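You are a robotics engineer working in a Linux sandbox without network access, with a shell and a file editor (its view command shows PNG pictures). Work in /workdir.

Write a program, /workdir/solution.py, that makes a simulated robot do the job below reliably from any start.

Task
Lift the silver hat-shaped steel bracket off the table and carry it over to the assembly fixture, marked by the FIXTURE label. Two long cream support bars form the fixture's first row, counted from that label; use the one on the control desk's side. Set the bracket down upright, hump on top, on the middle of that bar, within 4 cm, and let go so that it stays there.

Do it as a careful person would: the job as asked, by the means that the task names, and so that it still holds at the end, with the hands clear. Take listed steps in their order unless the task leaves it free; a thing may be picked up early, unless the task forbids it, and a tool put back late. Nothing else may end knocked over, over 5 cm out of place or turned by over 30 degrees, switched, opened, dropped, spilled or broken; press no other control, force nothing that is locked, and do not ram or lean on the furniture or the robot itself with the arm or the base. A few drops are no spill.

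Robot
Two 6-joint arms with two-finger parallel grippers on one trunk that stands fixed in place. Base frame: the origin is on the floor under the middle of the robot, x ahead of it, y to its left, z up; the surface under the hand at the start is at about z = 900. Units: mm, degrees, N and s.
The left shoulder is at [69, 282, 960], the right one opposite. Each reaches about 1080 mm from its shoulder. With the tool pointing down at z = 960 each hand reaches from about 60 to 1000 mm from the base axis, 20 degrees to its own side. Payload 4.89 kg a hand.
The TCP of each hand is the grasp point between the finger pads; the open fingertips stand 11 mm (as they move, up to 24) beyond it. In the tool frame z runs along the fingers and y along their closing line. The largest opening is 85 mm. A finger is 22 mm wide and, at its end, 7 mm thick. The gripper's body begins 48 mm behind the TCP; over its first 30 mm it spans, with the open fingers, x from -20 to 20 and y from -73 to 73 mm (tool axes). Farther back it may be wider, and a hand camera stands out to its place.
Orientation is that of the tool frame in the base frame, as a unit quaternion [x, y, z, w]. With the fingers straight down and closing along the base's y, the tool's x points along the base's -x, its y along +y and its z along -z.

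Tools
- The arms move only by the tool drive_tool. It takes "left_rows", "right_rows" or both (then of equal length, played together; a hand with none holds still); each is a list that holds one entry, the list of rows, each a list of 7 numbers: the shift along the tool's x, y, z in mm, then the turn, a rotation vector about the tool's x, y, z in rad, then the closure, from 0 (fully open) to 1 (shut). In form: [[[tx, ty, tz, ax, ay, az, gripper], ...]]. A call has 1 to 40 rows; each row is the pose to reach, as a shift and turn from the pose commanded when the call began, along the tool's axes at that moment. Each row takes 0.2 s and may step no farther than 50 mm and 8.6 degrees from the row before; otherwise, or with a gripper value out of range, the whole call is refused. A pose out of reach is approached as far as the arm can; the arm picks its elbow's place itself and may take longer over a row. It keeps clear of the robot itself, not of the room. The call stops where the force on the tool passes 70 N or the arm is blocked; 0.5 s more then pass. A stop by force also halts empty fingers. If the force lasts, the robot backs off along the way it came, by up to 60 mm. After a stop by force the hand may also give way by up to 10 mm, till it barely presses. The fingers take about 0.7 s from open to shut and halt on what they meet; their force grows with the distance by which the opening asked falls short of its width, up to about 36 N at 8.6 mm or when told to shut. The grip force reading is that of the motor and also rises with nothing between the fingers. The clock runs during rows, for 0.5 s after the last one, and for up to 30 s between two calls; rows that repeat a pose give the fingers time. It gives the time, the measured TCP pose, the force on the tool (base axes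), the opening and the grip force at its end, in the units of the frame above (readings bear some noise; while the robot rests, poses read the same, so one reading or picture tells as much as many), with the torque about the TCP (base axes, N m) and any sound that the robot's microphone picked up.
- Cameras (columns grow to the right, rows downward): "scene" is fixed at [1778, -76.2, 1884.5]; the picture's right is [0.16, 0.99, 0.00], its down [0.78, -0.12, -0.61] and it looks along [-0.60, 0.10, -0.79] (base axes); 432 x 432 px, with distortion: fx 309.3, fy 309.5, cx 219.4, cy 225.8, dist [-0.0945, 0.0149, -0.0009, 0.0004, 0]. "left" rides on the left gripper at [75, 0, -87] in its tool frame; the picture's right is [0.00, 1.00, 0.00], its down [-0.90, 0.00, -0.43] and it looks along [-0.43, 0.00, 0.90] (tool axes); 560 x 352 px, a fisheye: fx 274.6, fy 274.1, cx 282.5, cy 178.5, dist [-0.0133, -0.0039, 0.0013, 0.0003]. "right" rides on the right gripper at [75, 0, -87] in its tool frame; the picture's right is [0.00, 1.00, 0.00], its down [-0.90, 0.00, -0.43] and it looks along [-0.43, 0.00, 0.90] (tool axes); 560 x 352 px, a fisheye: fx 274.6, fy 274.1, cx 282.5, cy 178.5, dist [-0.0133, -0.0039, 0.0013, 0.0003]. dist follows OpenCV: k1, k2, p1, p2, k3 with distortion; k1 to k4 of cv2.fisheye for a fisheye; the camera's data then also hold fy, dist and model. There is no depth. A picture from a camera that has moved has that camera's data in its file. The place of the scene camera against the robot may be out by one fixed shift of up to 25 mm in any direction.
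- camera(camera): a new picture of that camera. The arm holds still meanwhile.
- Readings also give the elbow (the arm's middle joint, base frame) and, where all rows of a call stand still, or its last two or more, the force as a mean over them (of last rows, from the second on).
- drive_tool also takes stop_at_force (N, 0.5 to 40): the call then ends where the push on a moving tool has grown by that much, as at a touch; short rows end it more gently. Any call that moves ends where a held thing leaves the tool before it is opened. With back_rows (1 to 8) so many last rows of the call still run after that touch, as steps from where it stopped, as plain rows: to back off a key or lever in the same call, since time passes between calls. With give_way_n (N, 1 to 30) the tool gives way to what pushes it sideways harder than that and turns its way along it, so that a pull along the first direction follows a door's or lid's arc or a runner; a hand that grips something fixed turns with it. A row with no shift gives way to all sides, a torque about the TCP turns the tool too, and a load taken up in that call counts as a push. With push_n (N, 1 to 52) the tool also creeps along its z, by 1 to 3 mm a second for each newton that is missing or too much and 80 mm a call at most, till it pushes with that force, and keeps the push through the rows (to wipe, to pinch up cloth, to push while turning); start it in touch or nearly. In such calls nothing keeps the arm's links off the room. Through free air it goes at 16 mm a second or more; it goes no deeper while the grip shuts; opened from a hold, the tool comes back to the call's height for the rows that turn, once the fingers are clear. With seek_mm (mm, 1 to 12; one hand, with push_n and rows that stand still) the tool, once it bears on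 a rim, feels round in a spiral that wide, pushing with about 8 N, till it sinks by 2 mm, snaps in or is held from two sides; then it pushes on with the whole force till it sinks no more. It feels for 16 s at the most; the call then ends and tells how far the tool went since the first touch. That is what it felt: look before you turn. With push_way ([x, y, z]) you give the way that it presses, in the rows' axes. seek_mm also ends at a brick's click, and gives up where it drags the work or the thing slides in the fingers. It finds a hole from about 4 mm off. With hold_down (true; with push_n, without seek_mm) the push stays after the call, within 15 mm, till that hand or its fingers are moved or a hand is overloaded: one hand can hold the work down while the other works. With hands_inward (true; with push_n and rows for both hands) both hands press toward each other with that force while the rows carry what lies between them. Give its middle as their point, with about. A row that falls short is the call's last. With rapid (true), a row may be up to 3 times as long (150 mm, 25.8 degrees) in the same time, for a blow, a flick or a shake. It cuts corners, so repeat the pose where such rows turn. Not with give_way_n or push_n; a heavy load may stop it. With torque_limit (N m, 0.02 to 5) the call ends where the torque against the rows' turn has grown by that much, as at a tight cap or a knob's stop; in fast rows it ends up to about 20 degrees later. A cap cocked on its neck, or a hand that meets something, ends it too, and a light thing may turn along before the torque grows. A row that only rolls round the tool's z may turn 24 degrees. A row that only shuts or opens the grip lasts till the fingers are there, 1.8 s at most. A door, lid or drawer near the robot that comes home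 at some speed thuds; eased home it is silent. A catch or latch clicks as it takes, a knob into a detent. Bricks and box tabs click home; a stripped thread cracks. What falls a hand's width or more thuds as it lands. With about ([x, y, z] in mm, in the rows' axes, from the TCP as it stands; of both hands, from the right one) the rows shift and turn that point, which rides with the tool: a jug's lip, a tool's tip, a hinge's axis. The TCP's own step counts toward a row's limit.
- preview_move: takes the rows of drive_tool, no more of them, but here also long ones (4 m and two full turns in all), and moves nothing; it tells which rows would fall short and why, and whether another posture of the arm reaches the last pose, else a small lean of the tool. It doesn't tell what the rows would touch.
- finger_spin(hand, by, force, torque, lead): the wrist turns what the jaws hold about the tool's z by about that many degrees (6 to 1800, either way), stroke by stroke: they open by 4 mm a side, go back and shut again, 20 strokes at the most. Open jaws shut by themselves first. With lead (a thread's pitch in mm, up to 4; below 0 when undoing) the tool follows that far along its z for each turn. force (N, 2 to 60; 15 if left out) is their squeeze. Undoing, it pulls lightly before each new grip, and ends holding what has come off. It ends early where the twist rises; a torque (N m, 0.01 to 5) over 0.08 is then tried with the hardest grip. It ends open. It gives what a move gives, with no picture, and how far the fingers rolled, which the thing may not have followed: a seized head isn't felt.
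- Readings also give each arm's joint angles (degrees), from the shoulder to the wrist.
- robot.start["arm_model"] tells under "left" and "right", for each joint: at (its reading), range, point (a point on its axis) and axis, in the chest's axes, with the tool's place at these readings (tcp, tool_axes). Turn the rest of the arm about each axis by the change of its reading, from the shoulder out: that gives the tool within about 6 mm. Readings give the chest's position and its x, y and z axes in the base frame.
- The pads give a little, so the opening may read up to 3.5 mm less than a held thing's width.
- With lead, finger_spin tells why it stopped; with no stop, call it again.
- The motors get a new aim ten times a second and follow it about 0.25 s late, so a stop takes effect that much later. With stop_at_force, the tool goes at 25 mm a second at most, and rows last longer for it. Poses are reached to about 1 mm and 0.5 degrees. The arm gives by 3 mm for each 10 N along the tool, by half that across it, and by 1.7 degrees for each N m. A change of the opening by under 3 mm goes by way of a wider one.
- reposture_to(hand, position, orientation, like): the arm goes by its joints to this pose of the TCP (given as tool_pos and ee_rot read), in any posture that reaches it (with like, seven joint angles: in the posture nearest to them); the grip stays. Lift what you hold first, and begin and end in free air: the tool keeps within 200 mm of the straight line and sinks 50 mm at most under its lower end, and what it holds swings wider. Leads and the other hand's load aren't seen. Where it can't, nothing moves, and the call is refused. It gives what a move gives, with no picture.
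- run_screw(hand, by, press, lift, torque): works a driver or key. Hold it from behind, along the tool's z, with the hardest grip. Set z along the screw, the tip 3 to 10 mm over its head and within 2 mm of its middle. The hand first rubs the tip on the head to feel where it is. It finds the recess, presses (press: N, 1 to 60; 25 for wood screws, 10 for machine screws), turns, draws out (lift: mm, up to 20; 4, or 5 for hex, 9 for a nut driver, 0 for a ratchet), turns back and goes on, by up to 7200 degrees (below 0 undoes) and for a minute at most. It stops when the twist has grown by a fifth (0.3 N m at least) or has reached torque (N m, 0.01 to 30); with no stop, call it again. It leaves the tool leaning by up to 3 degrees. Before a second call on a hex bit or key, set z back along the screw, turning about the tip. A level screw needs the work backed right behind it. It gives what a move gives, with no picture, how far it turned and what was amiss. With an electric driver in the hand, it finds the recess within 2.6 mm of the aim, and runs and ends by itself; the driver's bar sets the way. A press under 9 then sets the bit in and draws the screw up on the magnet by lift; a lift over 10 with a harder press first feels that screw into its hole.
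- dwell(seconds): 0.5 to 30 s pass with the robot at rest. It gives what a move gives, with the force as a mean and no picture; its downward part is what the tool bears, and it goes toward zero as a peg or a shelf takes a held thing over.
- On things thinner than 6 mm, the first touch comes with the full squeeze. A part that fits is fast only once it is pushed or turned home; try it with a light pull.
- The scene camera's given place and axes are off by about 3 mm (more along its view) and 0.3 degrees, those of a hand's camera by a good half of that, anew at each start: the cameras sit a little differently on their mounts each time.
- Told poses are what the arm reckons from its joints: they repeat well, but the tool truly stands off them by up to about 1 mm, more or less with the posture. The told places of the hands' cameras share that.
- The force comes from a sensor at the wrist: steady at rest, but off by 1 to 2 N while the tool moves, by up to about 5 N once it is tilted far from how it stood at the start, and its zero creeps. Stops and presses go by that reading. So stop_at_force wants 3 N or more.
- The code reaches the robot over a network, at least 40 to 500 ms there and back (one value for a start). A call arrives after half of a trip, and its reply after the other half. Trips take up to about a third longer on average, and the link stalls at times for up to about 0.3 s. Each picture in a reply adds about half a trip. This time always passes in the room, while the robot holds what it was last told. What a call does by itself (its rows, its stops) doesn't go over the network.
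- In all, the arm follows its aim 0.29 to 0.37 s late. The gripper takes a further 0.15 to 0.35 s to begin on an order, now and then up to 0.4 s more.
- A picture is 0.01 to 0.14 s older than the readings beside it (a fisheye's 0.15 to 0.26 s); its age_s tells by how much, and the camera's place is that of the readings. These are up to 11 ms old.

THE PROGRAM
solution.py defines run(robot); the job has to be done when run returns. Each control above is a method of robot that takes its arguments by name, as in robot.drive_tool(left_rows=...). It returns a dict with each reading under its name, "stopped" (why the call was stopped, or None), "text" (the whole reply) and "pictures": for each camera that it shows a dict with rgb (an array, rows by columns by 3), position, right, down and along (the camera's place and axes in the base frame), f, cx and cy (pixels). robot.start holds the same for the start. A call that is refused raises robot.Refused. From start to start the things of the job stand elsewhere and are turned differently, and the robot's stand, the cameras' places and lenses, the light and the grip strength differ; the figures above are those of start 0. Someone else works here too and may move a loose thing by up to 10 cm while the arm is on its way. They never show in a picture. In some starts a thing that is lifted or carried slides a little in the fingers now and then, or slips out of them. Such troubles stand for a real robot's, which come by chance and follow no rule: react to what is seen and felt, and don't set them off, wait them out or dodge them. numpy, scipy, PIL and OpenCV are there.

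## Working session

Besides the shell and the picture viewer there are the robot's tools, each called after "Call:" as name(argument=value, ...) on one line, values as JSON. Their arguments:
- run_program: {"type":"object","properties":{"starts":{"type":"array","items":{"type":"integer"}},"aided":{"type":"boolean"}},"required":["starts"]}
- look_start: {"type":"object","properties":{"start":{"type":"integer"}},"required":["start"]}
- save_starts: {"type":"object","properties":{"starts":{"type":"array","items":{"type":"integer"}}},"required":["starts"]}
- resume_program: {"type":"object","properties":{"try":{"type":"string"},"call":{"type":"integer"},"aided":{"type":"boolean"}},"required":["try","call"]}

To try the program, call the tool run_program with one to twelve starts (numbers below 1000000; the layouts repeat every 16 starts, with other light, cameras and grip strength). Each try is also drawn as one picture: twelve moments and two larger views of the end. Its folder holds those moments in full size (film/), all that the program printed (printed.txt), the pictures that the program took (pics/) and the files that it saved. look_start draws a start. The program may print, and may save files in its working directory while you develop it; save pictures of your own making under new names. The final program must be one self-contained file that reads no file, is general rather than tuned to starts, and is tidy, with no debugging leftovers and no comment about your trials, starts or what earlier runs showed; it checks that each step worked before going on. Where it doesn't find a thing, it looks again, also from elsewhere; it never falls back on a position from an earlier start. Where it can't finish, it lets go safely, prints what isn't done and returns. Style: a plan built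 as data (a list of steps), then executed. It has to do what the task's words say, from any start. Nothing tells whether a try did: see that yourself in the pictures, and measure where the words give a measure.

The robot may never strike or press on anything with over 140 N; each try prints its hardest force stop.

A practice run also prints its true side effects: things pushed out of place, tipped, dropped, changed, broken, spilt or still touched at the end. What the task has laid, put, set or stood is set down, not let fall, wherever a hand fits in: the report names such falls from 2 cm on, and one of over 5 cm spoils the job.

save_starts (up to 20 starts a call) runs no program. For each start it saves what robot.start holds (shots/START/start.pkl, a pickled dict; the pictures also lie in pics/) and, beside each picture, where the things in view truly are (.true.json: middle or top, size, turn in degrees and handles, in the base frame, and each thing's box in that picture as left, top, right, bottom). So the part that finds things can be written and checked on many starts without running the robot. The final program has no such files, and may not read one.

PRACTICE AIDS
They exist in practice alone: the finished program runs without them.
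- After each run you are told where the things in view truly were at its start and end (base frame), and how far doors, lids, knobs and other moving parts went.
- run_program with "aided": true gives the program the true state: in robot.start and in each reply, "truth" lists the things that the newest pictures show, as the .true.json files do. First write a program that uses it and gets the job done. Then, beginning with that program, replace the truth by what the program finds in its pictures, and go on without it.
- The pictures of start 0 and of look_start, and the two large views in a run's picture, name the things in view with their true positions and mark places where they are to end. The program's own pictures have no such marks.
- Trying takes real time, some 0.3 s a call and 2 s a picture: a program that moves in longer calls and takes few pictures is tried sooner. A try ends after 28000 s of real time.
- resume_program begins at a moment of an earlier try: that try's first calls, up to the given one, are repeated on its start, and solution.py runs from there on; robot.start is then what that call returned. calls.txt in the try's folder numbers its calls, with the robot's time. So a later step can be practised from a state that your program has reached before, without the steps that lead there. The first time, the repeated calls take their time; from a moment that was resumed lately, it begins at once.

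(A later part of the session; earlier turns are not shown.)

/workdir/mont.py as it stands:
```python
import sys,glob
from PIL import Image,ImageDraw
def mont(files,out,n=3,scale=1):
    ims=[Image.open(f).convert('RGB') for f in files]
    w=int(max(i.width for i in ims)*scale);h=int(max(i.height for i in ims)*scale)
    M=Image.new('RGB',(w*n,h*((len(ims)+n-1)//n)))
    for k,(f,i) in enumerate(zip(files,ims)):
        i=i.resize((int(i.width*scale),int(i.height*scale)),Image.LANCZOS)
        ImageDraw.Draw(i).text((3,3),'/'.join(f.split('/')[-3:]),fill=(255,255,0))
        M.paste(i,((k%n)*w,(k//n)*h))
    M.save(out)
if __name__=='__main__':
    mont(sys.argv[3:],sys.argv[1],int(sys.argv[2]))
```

Call:
run_program(starts=[1,2,3,4,5,6,7,9], aided=true)

```text
start 1: the program ran to its end; ended at 48 s after 41 calls; force stops 0; side effects: none; picture: runs/004_start1/film.png
truly, at the start (base frame, mm): silver hat bracket middle [297.0, 197.0, 911.0], turned -76.0 degrees; assembly fixture top [1070.0, 180.0, 970.0], turned -90.0 degrees; black hat bracket middle [360.0, -60.0, 911.0], turned -90.0 degrees; fixture clamp switch middle [533.0, -290.0, 988.0], turned to 0.0 degrees (shut 0.0, open 90.0); front left clamp arm middle [770.0, 542.0, 1136.0], turned to 115.0 degrees (shut 0.0, open 115.0); main switch middle [625.0, -290.0, 988.0], turned to 90.0 degrees (shut 0.0, open 90.0); front right clamp arm middle [770.0, -182.0, 1136.0], turned to 115.0 degrees (shut 0.0, open 115.0); gun test button middle [533.0, -390.0, 983.0], slid to -0.0 (shut 0.0, open 4.0)
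truly, at the end (base frame, mm): silver hat bracket middle [770.0, -4.0, 987.0], turned -90.0 degrees; assembly fixture top [1070.0, 180.0, 970.0], turned -90.0 degrees; front right clamp arm middle [770.0, -182.0, 1136.0], turned to 115.0 degrees (shut 0.0, open 115.0); main switch middle [625.0, -290.0, 988.0], turned to 90.0 degrees (shut 0.0, open 90.0); fixture clamp switch middle [533.0, -290.0, 988.0], turned to 0.0 degrees (shut 0.0, open 90.0); black hat bracket middle [360.0, -60.0, 911.0], turned -90.0 degrees; far clamp switch middle [625.0, -390.0, 988.0], turned to 90.0 degrees (shut 0.0, open 90.0); middle right clamp arm middle [1070.0, -182.0, 1136.0], turned to 115.0 degrees (shut 0.0, open 115.0); gun test button middle [533.0, -390.0, 983.0], slid to -0.0 (shut 0.0, open 4.0)
truly, parts that move: fixture clamp switch turns from 0 (shut) to 90 (open) degrees: 0 at the start, 0 to 0 on the way, 0 at the end; front left clamp arm turns from 0 (shut) to 115 (open) degrees: 115 at the start, 115 to 115 on the way, 115 at the end; main switch turns from 0 (shut) to 90 (open) degrees: 90 at the start, 90 to 90 on the way, 90 at the end; front right clamp arm turns from 0 (shut) to 115 (open) degrees: 115 at the start, 115 to 115 on the way, 115 at the end; gun test button slides from 0 (shut) to 4 (open) mm: -0 at the start, -0 to -0 on the way, -0 at the end; far clamp switch turns from 0 (shut) to 90 (open) degrees: 90 at the start, 90 to 90 on the way, 90 at the end; emergency stop button slides from 0 (shut) to 8 (open) mm: 0 at the start, 0 to 0 on the way, 0 at the end; reset button slides from 0 (shut) to 4 (open) mm: -0 at the start, -0 to -0 on the way, -0 at the end
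slid [ 0.1  0.9 19.2] 0 -76.0
slid [ 0.2 -0.3 19.5] 0 -90.0
slid [ 0.1  0.2 19.8] 0 -90.0
slid [ 0.4  0.6 20.2] 4 -90.0
slid [-0.1 -0.3 19.5] 5 -90.0
END left [ 0.  2. 12.] -90.0 4

start 2: the program ran to its end; ended at 42 s after 41 calls; force stops 0; side effects: none; picture: runs/004_start2/film.png
truly, at the start (base frame, mm): silver hat bracket middle [401.0, -93.0, 911.0], turned -91.0 degrees; assembly fixture top [1020.0, 80.0, 970.0], turned -90.0 degrees; front right clamp arm middle [720.0, -283.0, 1136.0], turned to 115.0 degrees (shut 0.0, open 115.0); main switch middle [575.0, -390.0, 988.0], turned to 90.0 degrees (shut 0.0, open 90.0); fixture clamp switch middle [483.0, -390.0, 988.0], turned to 0.0 degrees (shut 0.0, open 90.0); far clamp switch middle [575.0, -490.0, 988.0], turned to 90.0 degrees (shut 0.0, open 90.0); gun test button middle [483.0, -490.0, 983.0], slid to -0.0 (shut 0.0, open 4.0); emergency stop button middle [575.0, -590.0, 1001.0], slid to 0.0 (shut 0.0, open 8.0); reset button middle [483.0, -590.0, 983.0], slid to -0.0 (shut 0.0, open 4.0); air valve lever middle [530.0, -691.0, 1069.0], turned to 90.0 degrees (shut 0.0, open 90.0); black hat bracket middle [369.0, -220.0, 911.0], turned -90.0 degrees; sponge middle [850.0, -420.0, 916.0]; degreaser bottle middle [820.0, -660.0, 1035.0], turned 110.0 degrees
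truly, at the end (base frame, mm): silver hat bracket middle [714.0, -100.0, 987.0], turned 90.0 degrees; assembly fixture top [1020.0, 80.0, 970.0], turned -90.0 degrees; front right clamp arm middle [720.0, -283.0, 1136.0], turned to 115.0 degrees (shut 0.0, open 115.0); main switch middle [575.0, -390.0, 988.0], turned to 90.0 degrees (shut 0.0, open 90.0); fixture clamp switch middle [483.0, -390.0, 988.0], turned to 0.0 degrees (shut 0.0, open 90.0); black hat bracket middle [369.0, -220.0, 911.0], turned -90.0 degrees; far clamp switch middle [575.0, -490.0, 988.0], turned to 90.0 degrees (shut 0.0, open 90.0); middle right clamp arm middle [1020.0, -283.0, 1136.0], turned to 115.0 degrees (shut 0.0, open 115.0); gun test button middle [483.0, -490.0, 983.0], slid to -0.0 (shut 0.0, open 4.0)
truly, parts that move: front right clamp arm turns from 0 (shut) to 115 (open) degrees: 115 at the start, 115 to 115 on the way, 115 at the end; main switch turns from 0 (shut) to 90 (open) degrees: 90 at the start, 90 to 90 on the way, 90 at the end; fixture clamp switch turns from 0 (shut) to 90 (open) degrees: 0 at the start, 0 to 0 on the way, 0 at the end; far clamp switch turns from 0 (shut) to 90 (open) degrees: 90 at the start, 90 to 90 on the way, 90 at the end; gun test button slides from 0 (shut) to 4 (open) mm: -0 at the start, -0 to -0 on the way, -0 at the end; emergency stop button slides from 0 (shut) to 8 (open) mm: 0 at the start, 0 to 0 on the way, 0 at the end; reset button slides from 0 (shut) to 4 (open) mm: -0 at the start, -0 to -0 on the way, -0 at the end; air valve lever turns from 0 (shut) to 90 (open) degrees: 90 at the start, 90 to 90 on the way, 90 at the end
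SHORT [ 715.5         -94.67799158 1048.12876141] [720.2, -99.5, 1043.0]
END right [-6.  6. 12.] 90.0 4

start 3: the program ran to its end; ended at 49 s after 32 calls; force stops 0; side effects: clamp is still touched; bracket is still touched; picture: runs/004_start3/film.png
truly, at the start (base frame, mm): silver hat bracket middle [303.0, -37.0, 911.0], turned -115.0 degrees; assembly fixture top [1020.0, 130.0, 970.0], turned -90.0 degrees; fixture clamp switch middle [483.0, -340.0, 988.0], turned to 0.0 degrees (shut 0.0, open 90.0); front right clamp arm middle [720.0, -232.0, 1136.0], turned to 115.0 degrees (shut 0.0, open 115.0); main switch middle [575.0, -340.0, 988.0], turned to 90.0 degrees (shut 0.0, open 90.0); black hat bracket middle [310.0, -237.0, 911.0], turned -90.0 degrees; gun test button middle [483.0, -440.0, 983.0], slid to -0.0 (shut 0.0, open 4.0); front left clamp arm middle [720.0, 492.0, 1136.0], turned to 115.0 degrees (shut 0.0, open 115.0); far clamp switch middle [575.0, -440.0, 988.0], turned to 90.0 degrees (shut 0.0, open 90.0); reset button middle [483.0, -540.0, 983.0], slid to -0.0 (shut 0.0, open 4.0); emergency stop button middle [575.0, -540.0, 1001.0], slid to 0.0 (shut 0.0, open 8.0)
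truly, at the end (base frame, mm): silver hat bracket middle [717.0, -47.0, 1006.0], turned 91.0 degrees; assembly fixture top [1020.0, 130.0, 970.0], turned -90.0 degrees; front right clamp arm middle [720.0, -232.0, 1136.0], turned to 115.0 degrees (shut 0.0, open 115.0); main switch middle [575.0, -340.0, 988.0], turned to 90.0 degrees (shut 0.0, open 90.0); sponge middle [850.0, -370.0, 916.0]; middle right clamp arm middle [1020.0, -232.0, 1136.0], turned to 115.0 degrees (shut 0.0, open 115.0); fixture clamp switch middle [483.0, -340.0, 988.0], turned to 0.0 degrees (shut 0.0, open 90.0); far clamp switch middle [575.0, -440.0, 988.0], turned to 90.0 degrees (shut 0.0, open 90.0)
truly, parts that move: fixture clamp switch turns from 0 (shut) to 90 (open) degrees: 0 at the start, 0 to 0 on the way, 0 at the end; front right clamp arm turns from 0 (shut) to 115 (open) degrees: 115 at the start, 115 to 115 on the way, 115 at the end; main switch turns from 0 (shut) to 90 (open) degrees: 90 at the start, 90 to 90 on the way, 90 at the end; gun test button slides from 0 (shut) to 4 (open) mm: -0 at the start, -0 to -0 on the way, -0 at the end; front left clamp arm turns from 0 (shut) to 115 (open) degrees: 115 at the start, 115 to 115 on the way, 115 at the end; far clamp switch turns from 0 (shut) to 90 (open) degrees: 90 at the start, 90 to 90 on the way, 90 at the end; reset button slides from 0 (shut) to 4 (open) mm: -0 at the start, -0 to -0 on the way, -0 at the end; emergency stop button slides from 0 (shut) to 8 (open) mm: 0 at the start, 0 to 0 on the way, 0 at the end
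SHORT [ 720.          -52.3394588  1016.84017732] [718.0, -48.8, 1025.2]
clock: 48.3
left_tool_pos: [396.6, 301.0, 1450.5]
left_ee_rot: [0.001, 1.0, 0.001, 0.003]
left_wrist_force: [0.2, 0.7, -0.8]
left_ft_torque: [-0.09, 0.02, -0.01]
left_finger_gap: 85.3
left_grasp_force: 0.0
left_joint angles: [-2.3, -1.3, 0.0, 39.8, 38.6, 90.1, -2.4]
left_elbow: [50.0, 413.0, 1385.0]
right_tool_pos: [716.4, -46.0, 1020.1]
right_ee_rot: [0.704, 0.709, -0.018, 0.038]
right_wrist_force: [0.2, -0.1, -1.0]
right_ft_torque: [0.03, 0.02, -0.02]
right_finger_gap: 43.7
right_grasp_force: 38.5
right_joint angles: [20.9, 37.5, 0.0, 57.9, 95.2, 94.7, 110.5]
right_elbow: [299.0, -321.1, 1296.9]
right joints allow a turn about the tool's z of: [60.0, -280.0]
the right forearm leant on something, up to 83 N
chest position: [-1.7, 0.6, 960.1]
chest axes: [[1.0, -0.0001, 0.002], [0.0001, 1.0, -0.0007], [-0.002, 0.0007, 1.0]]
hardest press of base, trunk or arm so far: 83 N
stops so far: 1
stopped in row 9 (right hand): the arm was blocked (forearm on something outside); the commanded pose is now the measured one

start 4: the program ran to its end; ended at 55 s after 41 calls; force stops 0; side effects: none; picture: runs/004_start4/film.png
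truly, at the start (base frame, mm): silver hat bracket middle [225.0, 8.0, 911.0], turned -108.0 degrees; assembly fixture top [1020.0, 130.0, 970.0], turned -90.0 degrees; front right clamp arm middle [720.0, -233.0, 1136.0], turned to 115.0 degrees (shut 0.0, open 115.0); fixture clamp switch middle [483.0, -340.0, 988.0], turned to 0.0 degrees (shut 0.0, open 90.0); main switch middle [575.0, -340.0, 988.0], turned to 90.0 degrees (shut 0.0, open 90.0); gun test button middle [483.0, -440.0, 983.0], slid to -0.0 (shut 0.0, open 4.0); far clamp switch middle [575.0, -440.0, 988.0], turned to 90.0 degrees (shut 0.0, open 90.0); black hat bracket middle [310.0, -243.0, 911.0], turned -90.0 degrees; emergency stop button middle [575.0, -540.0, 1001.0], slid to 0.0 (shut 0.0, open 8.0); reset button middle [483.0, -540.0, 983.0], slid to -0.0 (shut 0.0, open 4.0); air valve lever middle [530.0, -641.0, 1069.0], turned to 90.0 degrees (shut 0.0, open 90.0)
truly, at the end (base frame, mm): silver hat bracket middle [721.0, -55.0, 987.0], turned 90.0 degrees; assembly fixture top [1020.0, 130.0, 970.0], turned -90.0 degrees; front right clamp arm middle [720.0, -233.0, 1136.0], turned to 115.0 degrees (shut 0.0, open 115.0); main switch middle [575.0, -340.0, 988.0], turned to 90.0 degrees (shut 0.0, open 90.0); fixture clamp switch middle [483.0, -340.0, 988.0], turned to 0.0 degrees (shut 0.0, open 90.0); far clamp switch middle [575.0, -440.0, 988.0], turned to 90.0 degrees (shut 0.0, open 90.0); middle right clamp arm middle [1020.0, -233.0, 1136.0], turned to 115.0 degrees (shut 0.0, open 115.0)
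truly, parts that move: front right clamp arm turns from 0 (shut) to 115 (open) degrees: 115 at the start, 115 to 115 on the way, 115 at the end; fixture clamp switch turns from 0 (shut) to 90 (open) degrees: 0 at the start, 0 to 0 on the way, 0 at the end; main switch turns from 0 (shut) to 90 (open) degrees: 90 at the start, 90 to 90 on the way, 90 at the end; gun test button slides from 0 (shut) to 4 (open) mm: -0 at the start, -0 to -0 on the way, -0 at the end; far clamp switch turns from 0 (shut) to 90 (open) degrees: 90 at the start, 90 to 90 on the way, 90 at the end; emergency stop button slides from 0 (shut) to 8 (open) mm: 0 at the start, 0 to 0 on the way, 0 at the end; reset button slides from 0 (shut) to 4 (open) mm: -0 at the start, -0 to -0 on the way, -0 at the end; air valve lever turns from 0 (shut) to 90 (open) degrees: 90 at the start, 90 to 90 on the way, 90 at the end
END left [ 1.  1. 12.] 90.0 4

start 5: the program ran to its end; ended at 51 s after 37 calls; force stops 0; side effects: clamp is still touched; bracket is still touched; pressed on clamp with the arm or base; picture: runs/004_start5/film.png
truly, at the start (base frame, mm): silver hat bracket middle [218.0, -16.0, 911.0], turned 44.0 degrees; assembly fixture top [1020.0, 130.0, 970.0], turned -90.0 degrees; fixture clamp switch middle [483.0, -340.0, 988.0], turned to 0.0 degrees (shut 0.0, open 90.0); front right clamp arm middle [720.0, -233.0, 1136.0], turned to 115.0 degrees (shut 0.0, open 115.0); main switch middle [575.0, -340.0, 988.0], turned to 90.0 degrees (shut 0.0, open 90.0); gun test button middle [483.0, -440.0, 983.0], slid to -0.0 (shut 0.0, open 4.0); far clamp switch middle [575.0, -440.0, 988.0], turned to 90.0 degrees (shut 0.0, open 90.0); emergency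 stop button middle [575.0, -540.0, 1001.0], slid to 0.0 (shut 0.0, open 8.0); reset button middle [483.0, -540.0, 983.0], slid to -0.0 (shut 0.0, open 4.0); black hat bracket middle [310.0, -54.0, 911.0], turned -90.0 degrees; air valve lever middle [530.0, -641.0, 1069.0], turned to 90.0 degrees (shut 0.0, open 90.0); front left clamp arm middle [720.0, 492.0, 1136.0], turned to 115.0 degrees (shut 0.0, open 115.0); sponge middle [850.0, -370.0, 916.0]
truly, at the end (base frame, mm): silver hat bracket middle [706.0, -39.0, 992.0], turned -89.0 degrees; assembly fixture top [1020.0, 130.0, 970.0], turned -90.0 degrees; front right clamp arm middle [720.0, -233.0, 1136.0], turned to 115.0 degrees (shut 0.0, open 115.0); main switch middle [575.0, -340.0, 988.0], turned to 90.0 degrees (shut 0.0, open 90.0); sponge middle [850.0, -370.0, 916.0]; fixture clamp switch middle [483.0, -340.0, 988.0], turned to 0.0 degrees (shut 0.0, open 90.0); middle right clamp arm middle [1020.0, -233.0, 1136.0], turned to 115.0 degrees (shut 0.0, open 115.0); black hat bracket middle [310.0, -54.0, 911.0], turned -90.0 degrees; far clamp switch middle [575.0, -440.0, 988.0], turned to 90.0 degrees (shut 0.0, open 90.0)
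truly, parts that move: fixture clamp switch turns from 0 (shut) to 90 (open) degrees: 0 at the start, 0 to 0 on the way, 0 at the end; front right clamp arm turns from 0 (shut) to 115 (open) degrees: 115 at the start, 115 to 115 on the way, 115 at the end; main switch turns from 0 (shut) to 90 (open) degrees: 90 at the start, 90 to 90 on the way, 90 at the end; gun test button slides from 0 (shut) to 4 (open) mm: -0 at the start, -0 to -0 on the way, -0 at the end; far clamp switch turns from 0 (shut) to 90 (open) degrees: 90 at the start, 90 to 90 on the way, 90 at the end; emergency stop button slides from 0 (shut) to 8 (open) mm: 0 at the start, 0 to 0 on the way, 0 at the end; reset button slides from 0 (shut) to 4 (open) mm: -0 at the start, -0 to -0 on the way, -0 at the end; air valve lever turns from 0 (shut) to 90 (open) degrees: 90 at the start, 90 to 90 on the way, 90 at the end
moved low [218. -16.] 44.0 (array([275.,   8.]), 45.0)
SHORT [ 720.          -52.3394588  1016.84017732] [718.5, -48.4, 1026.0]
clock: 50.7
left_tool_pos: [400.9, 300.5, 1449.7]
left_ee_rot: [0.0, 1.0, 0.001, -0.001]
left_wrist_force: [0.1, 0.1, 0.3]
left_ft_torque: [0.0, 0.0, -0.01]
left_finger_gap: 85.3
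left_grasp_force: 0.0
left_joint angles: [-2.4, -1.1, 0.0, 39.6, 38.4, 90.1, -2.4]
left_elbow: [52.0, 412.9, 1384.9]
right_tool_pos: [705.4, -38.1, 1007.4]
right_ee_rot: [0.7, 0.713, -0.018, 0.038]
right_wrist_force: [0.8, -0.7, 0.2]
right_ft_torque: [0.12, 0.12, -0.01]
right_finger_gap: 43.5
right_grasp_force: 29.5
right_joint angles: [21.9, 36.6, 0.0, 61.1, 97.6, 94.8, 110.8]
right_elbow: [292.0, -319.1, 1301.0]
right joints allow a turn about the tool's z of: [60.0, -280.0]
the right forearm leant on something, up to 124 N
chest position: [-0.1, 0.0, 960.1]
chest axes: [[1.0, 0.0, 0.0], [0.0, 1.0, 0.0], [0.0, 0.0, 1.0]]
hardest press of base, trunk or arm so far: 124 N
stops so far: 1
stopped in row 14 (right hand): the arm was blocked (forearm on something outside); the commanded pose is now the measured one

start 6: the program ran to its end; ended at 82 s after 65 calls; force stops 0; side effects: bracket was dropped, not set down; silver hat bracket was let fall 5 cm into its place; picture: runs/004_start6/film.png
truly, at the start (base frame, mm): silver hat bracket middle [273.0, 104.0, 911.0], turned -61.0 degrees; assembly fixture top [1020.0, 180.0, 970.0], turned -90.0 degrees; fixture clamp switch middle [483.0, -290.0, 988.0], turned to 0.0 degrees (shut 0.0, open 90.0); front right clamp arm middle [720.0, -183.0, 1136.0], turned to 115.0 degrees (shut 0.0, open 115.0); main switch middle [575.0, -290.0, 988.0], turned to 90.0 degrees (shut 0.0, open 90.0); front left clamp arm middle [720.0, 542.0, 1136.0], turned to 115.0 degrees (shut 0.0, open 115.0); black hat bracket middle [384.0, -120.0, 911.0], turned -90.0 degrees; gun test button middle [483.0, -390.0, 983.0], slid to -0.0 (shut 0.0, open 4.0); far clamp switch middle [575.0, -390.0, 988.0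], turned to 90.0 degrees (shut 0.0, open 90.0); reset button middle [483.0, -490.0, 983.0], slid to -0.0 (shut 0.0, open 4.0); emergency stop button middle [575.0, -490.0, 1001.0], slid to 0.0 (shut 0.0, open 8.0)
truly, at the end (base frame, mm): silver hat bracket middle [390.0, 176.0, 911.0], turned -175.0 degrees; assembly fixture top [1020.0, 180.0, 970.0], turned -90.0 degrees; black hat bracket middle [384.0, -120.0, 911.0], turned -90.0 degrees; front right clamp arm middle [720.0, -183.0, 1136.0], turned to 115.0 degrees (shut 0.0, open 115.0); fixture clamp switch middle [483.0, -290.0, 988.0], turned to 0.0 degrees (shut 0.0, open 90.0)
truly, parts that move: fixture clamp switch turns from 0 (shut) to 90 (open) degrees: 0 at the start, 0 to 0 on the way, 0 at the end; front right clamp arm turns from 0 (shut) to 115 (open) degrees: 115 at the start, 115 to 115 on the way, 115 at the end; main switch turns from 0 (shut) to 90 (open) degrees: 90 at the start, 90 to 90 on the way, 90 at the end; front left clamp arm turns from 0 (shut) to 115 (open) degrees: 115 at the start, 115 to 115 on the way, 115 at the end; gun test button slides from 0 (shut) to 4 (open) mm: -0 at the start, -0 to -0 on the way, -0 at the end; far clamp switch turns from 0 (shut) to 90 (open) degrees: 90 at the start, 90 to 90 on the way, 90 at the end; reset button slides from 0 (shut) to 4 (open) mm: -0 at the start, -0 to -0 on the way, -0 at the end; emergency stop button slides from 0 (shut) to 8 (open) mm: 0 at the start, 0 to 0 on the way, 0 at the end
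LOST from [273. 104.] -61.0 hand [ 542.  128. 1043.] at [385.0, 132.0, 911.0] -99.0 0 rel bar [-335.  138.  -64.]
LOST from [385. 132.] 81.0 hand [ 420.  129. 1040.] at [409.0, 136.0, 911.0] 175.0 0 rel bar [-311.  142.  -64.]
LOST from [409. 136.] -5.0 hand [ 409.  136. 1039.] at [390.0, 176.0, 911.0] -175.0 0 rel bar [-330.  182.  -64.]

start 7: the program ran to its end; ended at 42 s after 32 calls; force stops 0; side effects: bracket tipped; bracket was dropped, not set down; silver hat bracket was let fall 9 cm into its place; picture: runs/004_start7/film.png
truly, at the start (base frame, mm): silver hat bracket middle [414.0, 7.0, 911.0], turned 149.0 degrees; assembly fixture top [1020.0, 130.0, 970.0], turned -90.0 degrees; front right clamp arm middle [720.0, -233.0, 1136.0], turned to 115.0 degrees (shut 0.0, open 115.0); main switch middle [575.0, -340.0, 988.0], turned to 90.0 degrees (shut 0.0, open 90.0); fixture clamp switch middle [483.0, -340.0, 988.0], turned to 0.0 degrees (shut 0.0, open 90.0); far clamp switch middle [575.0, -440.0, 988.0], turned to 90.0 degrees (shut 0.0, open 90.0); gun test button middle [483.0, -440.0, 983.0], slid to -0.0 (shut 0.0, open 4.0); emergency stop button middle [575.0, -540.0, 1001.0], slid to 0.0 (shut 0.0, open 8.0); front left clamp arm middle [720.0, 492.0, 1136.0], turned to 115.0 degrees (shut 0.0, open 115.0); reset button middle [483.0, -540.0, 983.0], slid to -0.0 (shut 0.0, open 4.0); sponge middle [850.0, -370.0, 916.0]; air valve lever middle [530.0, -641.0, 1069.0], turned to 90.0 degrees (shut 0.0, open 90.0); middle right clamp arm middle [1020.0, -233.0, 1136.0], turned to 115.0 degrees (shut 0.0, open 115.0); black hat bracket middle [310.0, -39.0, 911.0], turned -90.0 degrees; degreaser bottle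 middle [820.0, -610.0, 1035.0], turned 110.0 degrees; degreaser bottle trigger middle [832.0, -645.0, 1125.0], turned to -0.0 degrees (shut 0.0, open 20.0)
truly, at the end (base frame, mm): silver hat bracket middle [385.0, 81.0, 911.0], turned 151.0 degrees; assembly fixture top [1020.0, 130.0, 970.0], turned -90.0 degrees; black hat bracket middle [310.0, -39.0, 911.0], turned -90.0 degrees; fixture clamp switch middle [483.0, -340.0, 988.0], turned to 0.0 degrees (shut 0.0, open 90.0)
truly, parts that move: front right clamp arm turns from 0 (shut) to 115 (open) degrees: 115 at the start, 115 to 115 on the way, 115 at the end; main switch turns from 0 (shut) to 90 (open) degrees: 90 at the start, 90 to 90 on the way, 90 at the end; fixture clamp switch turns from 0 (shut) to 90 (open) degrees: 0 at the start, 0 to 0 on the way, 0 at the end; far clamp switch turns from 0 (shut) to 90 (open) degrees: 90 at the start, 90 to 90 on the way, 90 at the end; gun test button slides from 0 (shut) to 4 (open) mm: -0 at the start, -0 to -0 on the way, -0 at the end; emergency stop button slides from 0 (shut) to 8 (open) mm: 0 at the start, 0 to 0 on the way, 0 at the end; front left clamp arm turns from 0 (shut) to 115 (open) degrees: 115 at the start, 115 to 115 on the way, 115 at the end; reset button slides from 0 (shut) to 4 (open) mm: -0 at the start, -0 to -0 on the way, -0 at the end
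moved low [414.   7.] -31.0 (array([386.,  82.]), -35.0)
LOST from [386.  82.] -35.0 hand [ 386.   82. 1040.] at [385.0, 81.0, 911.0] 151.0 180 rel bar [-335.  137.  -64.]

start 9: the program ran to its end; ended at 33 s after 32 calls; force stops 0; side effects: clamp is still touched; bracket is still touched; picture: runs/004_start9/film.png
truly, at the start (base frame, mm): silver hat bracket middle [205.0, -54.0, 911.0], turned -138.0 degrees; assembly fixture top [1020.0, 130.0, 970.0], turned -90.0 degrees; fixture clamp switch middle [483.0, -340.0, 988.0], turned to 0.0 degrees (shut 0.0, open 90.0); front right clamp arm middle [720.0, -233.0, 1136.0], turned to 115.0 degrees (shut 0.0, open 115.0); main switch middle [575.0, -340.0, 988.0], turned to 90.0 degrees (shut 0.0, open 90.0); gun test button middle [483.0, -440.0, 983.0], slid to -0.0 (shut 0.0, open 4.0); black hat bracket middle [310.0, -304.0, 911.0], turned -90.0 degrees; far clamp switch middle [575.0, -440.0, 988.0], turned to 90.0 degrees (shut 0.0, open 90.0); reset button middle [483.0, -540.0, 983.0], slid to -0.0 (shut 0.0, open 4.0); front left clamp arm middle [720.0, 492.0, 1136.0], turned to 115.0 degrees (shut 0.0, open 115.0); emergency stop button middle [575.0, -540.0, 1001.0], slid to 0.0 (shut 0.0, open 8.0)
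truly, at the end (base frame, mm): silver hat bracket middle [716.0, -47.0, 1004.0], turned 90.0 degrees; assembly fixture top [1020.0, 130.0, 970.0], turned -90.0 degrees; front right clamp arm middle [720.0, -233.0, 1136.0], turned to 115.0 degrees (shut 0.0, open 115.0); main switch middle [575.0, -340.0, 988.0], turned to 90.0 degrees (shut 0.0, open 90.0); sponge middle [850.0, -370.0, 916.0]; middle right clamp arm middle [1020.0, -233.0, 1136.0], turned to 115.0 degrees (shut 0.0, open 115.0); fixture clamp switch middle [483.0, -340.0, 988.0], turned to 0.0 degrees (shut 0.0, open 90.0); far clamp switch middle [575.0, -440.0, 988.0], turned to 90.0 degrees (shut 0.0, open 90.0)
truly, parts that move: fixture clamp switch turns from 0 (shut) to 90 (open) degrees: 0 at the start, 0 to 0 on the way, 0 at the end; front right clamp arm turns from 0 (shut) to 115 (open) degrees: 115 at the start, 115 to 115 on the way, 115 at the end; main switch turns from 0 (shut) to 90 (open) degrees: 90 at the start, 90 to 90 on the way, 90 at the end; gun test button slides from 0 (shut) to 4 (open) mm: -0 at the start, -0 to -0 on the way, -0 at the end; far clamp switch turns from 0 (shut) to 90 (open) degrees: 90 at the start, 90 to 90 on the way, 90 at the end; reset button slides from 0 (shut) to 4 (open) mm: -0 at the start, -0 to -0 on the way, -0 at the end; front left clamp arm turns from 0 (shut) to 115 (open) degrees: 115 at the start, 115 to 115 on the way, 115 at the end; emergency stop button slides from 0 (shut) to 8 (open) mm: 0 at the start, 0 to 0 on the way, 0 at the end
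SHORT [ 720.          -52.3394588  1016.84017732] [718.3, -48.8, 1025.5]
clock: 32.8
left_tool_pos: [398.0, 301.5, 1449.7]
left_ee_rot: [-0.001, 1.0, -0.002, -0.001]
left_wrist_force: [1.1, -0.3, 0.3]
left_ft_torque: [0.04, 0.16, -0.01]
left_finger_gap: 85.1
left_grasp_force: 0.0
left_joint angles: [-2.6, -1.1, 0.0, 39.6, 38.3, 89.8, -2.5]
left_elbow: [52.0, 413.0, 1385.0]
right_tool_pos: [714.7, -46.0, 1018.8]
right_ee_rot: [0.704, 0.709, -0.016, 0.037]
right_wrist_force: [-0.2, 0.3, -0.5]
right_ft_torque: [-0.04, -0.01, 0.0]
right_finger_gap: 43.5
right_grasp_force: 23.9
right_joint angles: [20.9, 37.2, 0.0, 58.6, 95.8, 94.5, 110.5]
right_elbow: [297.9, -322.0, 1298.0]
right joints allow a turn about the tool's z of: [60.0, -280.0]
the right forearm leant on something, up to 83 N
chest position: [-1.9, 0.4, 960.0]
chest axes: [[1.0, -0.0001, 0.0021], [0.0001, 1.0, -0.0006], [-0.0021, 0.0006, 1.0]]
hardest press of base, trunk or arm so far: 83 N
stops so far: 1
stopped in row 9 (right hand): the arm was blocked (forearm on something outside); the commanded pose is now the measured one
```

```bash
cd /workdir; cut -c1-260 runs/004_start6/full.txt | sed 's/; the commanded pose is now the measured one//'; echo; cut -c1-260 runs/004_start7/full.txt; echo; cut -c1-220 runs/004_start1/full.txt | sed -n 7,14p; P=runs/004_start6/pics; python3 mont.py a.png 4 $(ls $P/*.png | sed -n '13,16p;20,25p;29,34p') $(ls runs/004_start7/pics/*.png | tail -5 | head -4)
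```

```text
8.4 right [ 400 -300 1450] -> [399.5, -299.6, 1450.1] None gap 85.2 0.0 [-0.8, -0.3, 0.1] B [273.0, 104.0, 911.0] -61.0 0 None [-2.5, -1.5, 0.0, 40.0, 38.8, 89.8, -2.5]
12.4 left [ 630   -6 1165] -> [630.2, -4.5, 1165.8] None gap 85.2 0.0 [0.1, -0.6, -0.5] B [273.0, 104.0, 911.0] -61.0 0 None [27.4, 24.4, 0.0, 59.5, 92.8, 94.6, 27.3]
15.1 left [ 630   84 1165] -> [630.8, 82.4, 1164.0] None gap 85.2 0.0 [-0.1, 0.2, -0.2] B [273.0, 104.0, 911.0] -61.0 0 None [20.2, 16.8, 0.0, 70.4, 96.6, 93.5, 20.2]
18.6 left [ 273  104 1130] -> [272.0, 106.3, 1129.0] None gap 85.2 0.0 [0.4, -0.7, -0.8] B [273.0, 104.0, 911.0] -61.0 0 None [35.3, -18.9, 0.0, 107.6, 88.8, 90.1, -25.9]
20.5 left [ 273  104 1020] -> [274.0, 104.6, 1020.7] None gap 66.4 0.1 [0.0, -0.5, 0.2] B [273.0, 104.0, 911.0] -61.0 0 None [35.3, -16.4, 0.0, 121.9, 105.4, 90.0, -25.9]
22.2 left [273 104 960] -> [273.3, 103.5, 959.8] None gap 66.4 0.1 [0.9, 0.0, -0.1] B [273.0, 104.0, 911.0] -61.0 0 None [35.5, -12.8, 0.0, 128.9, 116.0, 90.0, -25.7]
24.8 left [273 104 926] -> [272.4, 103.7, 925.4] None gap 66.4 0.2 [0.2, -0.3, -0.2] B [273.0, 104.0, 911.0] -61.0 0 None [35.5, -9.9, 0.0, 132.5, 122.5, 90.0, -25.2]
27.5 left [273 104 926] -> [273.8, 104.3, 926.9] None gap 43.6 35.0 [-0.3, -0.9, 0.0] B [274.0, 104.0, 911.0] -61.0 0 None [35.2, -10.1, 0.0, 132.4, 122.3, 89.9, -25.9]
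29.6 left [ 273  104 1040] -> [271.9, 104.0, 1039.9] None gap 43.6 35.1 [0.0, -0.1, -1.1] B [272.0, 104.0, 1024.0] -61.0 1 None [35.8, -17.3, 0.0, 119.7, 102.5, 90.4, -24.9]
31.7 left [ 333  129 1040] -> [333.6, 128.9, 1039.2] None gap 43.6 34.2 [0.5, -0.4, -1.5] B [333.0, 129.0, 1023.0] -90.0 0 None [27.0, -14.4, 0.0, 117.7, 103.3, 89.6, -63.1]
34.3 left [ 590  129 1040] -> [542.3, 128.1, 1043.4] stopped in row 7 (left hand): the held thing left the tool gap 0.0 22.5 [-0.6, -0.2, 0.1] B [385.0, 132.0, 911.0] -99.0 0 thud [17.3, 9.2, 0.0, 94.9, 104.2, 89.9, 
38.8 left [ 542  128 1110] -> [543.5, 129.1, 1108.2] None gap 85.2 0.1 [0.4, -0.5, -0.6] B [385.0, 132.0, 911.0] -99.0 0 None [17.3, 7.9, 0.0, 86.5, 94.1, 89.9, -72.7]
44.5 left [ 385  132 1130] -> [385.0, 131.2, 1130.5] None gap 85.2 0.1 [0.7, 0.1, -0.3] B [385.0, 132.0, 911.0] -99.0 0 None [23.7, -10.7, 0.0, 101.5, 91.0, 90.1, 105.1]
46.3 left [ 385  132 1020] -> [384.6, 132.1, 1019.4] None gap 66.4 0.1 [0.3, -0.7, 0.3] B [385.0, 132.0, 911.0] -99.0 0 None [23.6, -8.1, 0.0, 115.7, 107.4, 90.1, 104.4]
48.0 left [385 132 960] -> [384.9, 131.9, 959.6] None gap 66.4 0.0 [0.4, 0.5, 0.2] B [385.0, 132.0, 911.0] -99.0 0 None [23.6, -4.5, 0.0, 122.1, 117.4, 90.1, 104.4]
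50.6 left [385 132 926] -> [385.4, 131.8, 926.7] None gap 66.4 0.0 [-0.2, -0.2, 0.0] B [385.0, 132.0, 911.0] -99.0 0 None [23.3, -2.0, 0.0, 125.6, 123.8, 89.6, 104.6]
53.3 left [385 132 926] -> [384.9, 131.8, 926.0] None gap 43.6 34.1 [0.3, -0.6, -0.1] B [385.0, 132.0, 911.0] -99.0 0 None [23.6, -1.7, 0.0, 125.2, 123.2, 90.1, 104.9]
55.2 left [ 385  132 1040] -> [384.6, 132.1, 1039.5] None gap 43.6 34.3 [0.6, -0.3, -1.4] B [385.0, 132.0, 1024.0] -100.0 0 None [23.6, -9.1, 0.0, 113.6, 104.6, 90.1, 104.4]
59.6 left [ 420  129 1040] -> [419.9, 128.8, 1040.4] stopped in row 11 (left hand): the held thing left the tool gap 0.0 27.6 [0.4, -0.6, 0.0] B [409.0, 136.0, 911.0] 175.0 0 thud [22.1, -4.8, 0.0, 109.7, 104.8, 89.8
64.1 left [ 420  129 1110] -> [419.8, 128.9, 1109.9] None gap 84.8 0.0 [0.7, -0.2, -0.3] B [409.0, 136.0, 911.0] 175.0 0 None [22.1, -6.4, 0.0, 100.8, 94.2, 89.8, 22.0]
65.6 left [ 409  136 1130] -> [409.4, 136.0, 1130.2] None gap 84.8 0.0 [1.3, 0.0, 0.1] B [409.0, 136.0, 911.0] 175.0 0 None [21.9, -8.5, 0.0, 99.7, 91.3, 90.2, 17.1]
67.5 left [ 409  136 1020] -> [408.4, 135.9, 1020.1] None gap 66.8 0.1 [0.8, -0.1, 0.7] B [409.0, 136.0, 911.0] 175.0 0 None [21.7, -5.9, 0.0, 113.8, 107.8, 89.7, 16.8]
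69.2 left [409 136 960] -> [409.3, 135.7, 959.5] None gap 66.8 0.0 [0.7, -0.9, -0.4] B [409.0, 136.0, 911.0] 175.0 0 None [22.0, -2.2, 0.0, 120.0, 117.8, 90.2, 17.1]
71.8 left [409 136 926] -> [409.0, 135.8, 926.3] None gap 66.8 0.1 [0.6, 0.0, -0.1] B [409.0, 136.0, 911.0] 175.0 0 None [22.0, 0.4, 0.0, 123.1, 123.5, 90.2, 17.1]
74.5 left [409 136 926] -> [409.3, 136.3, 926.5] None gap 43.6 34.1 [0.6, 0.1, 2.2] B [409.0, 136.0, 911.0] 175.0 0 None [21.6, 0.3, 0.0, 123.3, 123.6, 89.6, 16.3]
77.2 left [ 409  136 1040] -> [408.7, 136.0, 1039.1] stopped in row 3 (left hand): the held thing left the tool gap 0.0 28.4 [1.1, 0.0, 0.2] B [390.0, 176.0, 911.0] -175.0 0 None [21.9, -6.8, 0.0, 111.7, 105.1, 90.1,
81.6 left [ 409  136 1110] -> [408.6, 136.0, 1110.1] None gap 85.2 0.1 [0.4, 0.0, -0.5] B [390.0, 176.0, 911.0] -175.0 0 None [21.9, -8.3, 0.0, 102.4, 93.9, 90.1, 17.0]

9.1 right [ 400 -300 1450] -> [401.6, -300.5, 1449.2] None gap 85.3 0.1 [0.3, -0.1, 0.3] B [414.0, 7.0, 911.0] 149.0 0 None [-2.5, -0.9, 0.0, 39.4, 38.2, 89.9, -2.7]
12.3 left [ 630  -56 1165] -> [628.9, -56.7, 1166.8] None gap 85.3 0.1 [-0.4, -0.1, 0.9] B [414.0, 7.0, 911.0] 149.0 0 None [31.3, 29.9, 0.0, 51.0, 89.5, 95.2, 30.9]
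14.6 left [ 630   34 1165] -> [630.7, 34.4, 1164.9] None gap 85.3 0.0 [0.0, -0.4, 0.9] B [414.0, 7.0, 911.0] 149.0 0 None [24.2, 20.7, 0.0, 65.1, 95.1, 93.9, 23.9]
17.4 left [ 414    7 1130] -> [413.8, 7.1, 1129.1] None gap 85.3 0.1 [0.5, -0.2, -0.5] B [414.0, 7.0, 911.0] 149.0 0 None [35.3, 4.7, 0.0, 87.1, 91.9, 90.3, 4.4]
19.7 left [ 414    7 1020] -> [413.0, 7.3, 1019.9] None gap 66.3 0.1 [0.4, -0.4, 1.0] B [414.0, 7.0, 911.0] 149.0 0 None [35.2, 7.2, 0.0, 100.6, 107.7, 90.0, 3.9]
21.7 left [414   7 960] -> [414.8, 6.5, 959.9] None gap 66.3 0.0 [0.7, -0.7, 0.7] B [400.0, 45.0, 911.0] 146.0 0 None [35.1, 10.6, 0.0, 106.0, 116.4, 90.0, 4.4]
23.8 left [ 414    7 1020] -> [413.8, 7.7, 1020.3] None gap 66.3 0.1 [0.1, 0.1, -0.6] B [386.0, 82.0, 911.0] 145.0 0 None [35.0, 7.0, 0.0, 100.9, 108.2, 89.7, 3.7]
25.2 left [ 386   82 1020] -> [385.5, 81.9, 1020.4] None gap 66.3 0.1 [0.0, -0.5, 0.1] B [386.0, 82.0, 911.0] 145.0 0 None [29.4, -3.1, 0.0, 111.2, 108.1, 89.8, -5.5]
27.2 left [386  82 960] -> [386.6, 82.1, 960.2] None gap 66.3 0.2 [-0.1, 0.2, 0.6] B [386.0, 82.0, 911.0] 145.0 0 None [29.6, 0.6, 0.0, 117.2, 117.6, 90.4, -5.4]
30.3 left [386  82 926] -> [385.6, 81.7, 925.8] None gap 66.3 0.1 [-0.2, -0.1, 0.3] B [386.0, 82.0, 911.0] 145.0 0 None [29.4, 3.1, 0.0, 120.4, 123.5, 89.8, -5.6]
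33.5 left [386  82 926] -> [386.2, 82.1, 926.2] None gap 43.7 27.0 [0.4, -0.4, 0.1] B [386.0, 82.0, 911.0] 145.0 0 None [29.5, 3.1, 0.0, 120.5, 123.8, 90.2, -5.4]
35.7 left [ 386   82 1040] -> [386.1, 82.1, 1040.0] None gap 33.3 0.0 [0.3, -0.7, -0.3] B [396.0, 95.0, 926.0] 140.0 83 thud [29.4, -3.8, 0.0, 108.8, 104.9, 90.0, -5.5]
40.9 left [ 386   82 1110] -> [385.9, 82.0, 1110.2] None gap 85.3 0.0 [0.5, -0.1, -0.1] B [385.0, 81.0, 911.0] 151.0 180 None [29.4, -5.7, 0.0, 100.3, 94.9, 90.0, -5.6]

22.9 left [297 197 926] -> [296.8, 197.2, 926.1] None gap 66.4 0.1 [-0.1, -0.1, 0.6] B [297.0, 197.0, 911.0] -76.0 0 None [18.8, -20.2, 0.0, 139.3, 119.2, 89.8, -57.4]
25.7 left [297 197 926] -> [296.9, 196.9, 925.4] None gap 43.6 34.3 [-0.4, 0.0, 0.6] B [297.0, 197.0, 911.0] -76.0 0 None [18.8, -20.1, 0.0, 139.4, 119.4, 89.9, -57.3]
27.6 left [ 297  197 1040] -> [297.2, 196.7, 1040.2] None gap 43.6 35.0 [0.1, -0.2, -1.6] B [298.0, 197.0, 1021.0] -76.0 0 None [19.1, -26.6, 0.0, 125.0, 98.4, 90.1, -56.7]
29.4 left [ 357  129 1040] -> [357.3, 128.8, 1040.5] None gap 43.6 35.1 [0.0, 0.2, -0.9] B [357.0, 129.0, 1021.0] -90.0 0 None [25.5, -11.8, 0.0, 115.6, 103.8, 89.9, -64.5]
32.2 left [ 640  129 1040] -> [639.7, 128.9, 1040.8] None gap 43.6 34.7 [-0.2, -0.1, -0.8] B [640.0, 129.0, 1021.0] -90.0 0 None [14.8, 20.5, 0.0, 80.6, 101.4, 90.1, -75.2]
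34.5 left [ 770   -1 1035] -> [770.4, -0.8, 1034.2] None gap 43.6 34.7 [0.2, -0.1, -0.9] B [771.0, -2.0, 1015.0] -90.0 4 None [20.0, 47.7, 0.0, 38.4, 87.6, 85.7, -69.9]
35.9 left [ 770   -2 1017] -> [769.3, -2.1, 1016.4] None gap 43.6 34.8 [-0.1, -0.3, -0.8] B [770.0, -4.0, 997.0] -90.0 5 None [20.0, 47.1, 0.0, 42.1, 91.0, 85.0, -69.9]
38.0 left [770  -5 985] -> [770.2, -2.6, 1006.9] stopped in row 6 (left hand): the force on the tool changed by as much as was asked; the commanded pose now lies on the row's line, as far along as the tool got gap 43.6 3
```

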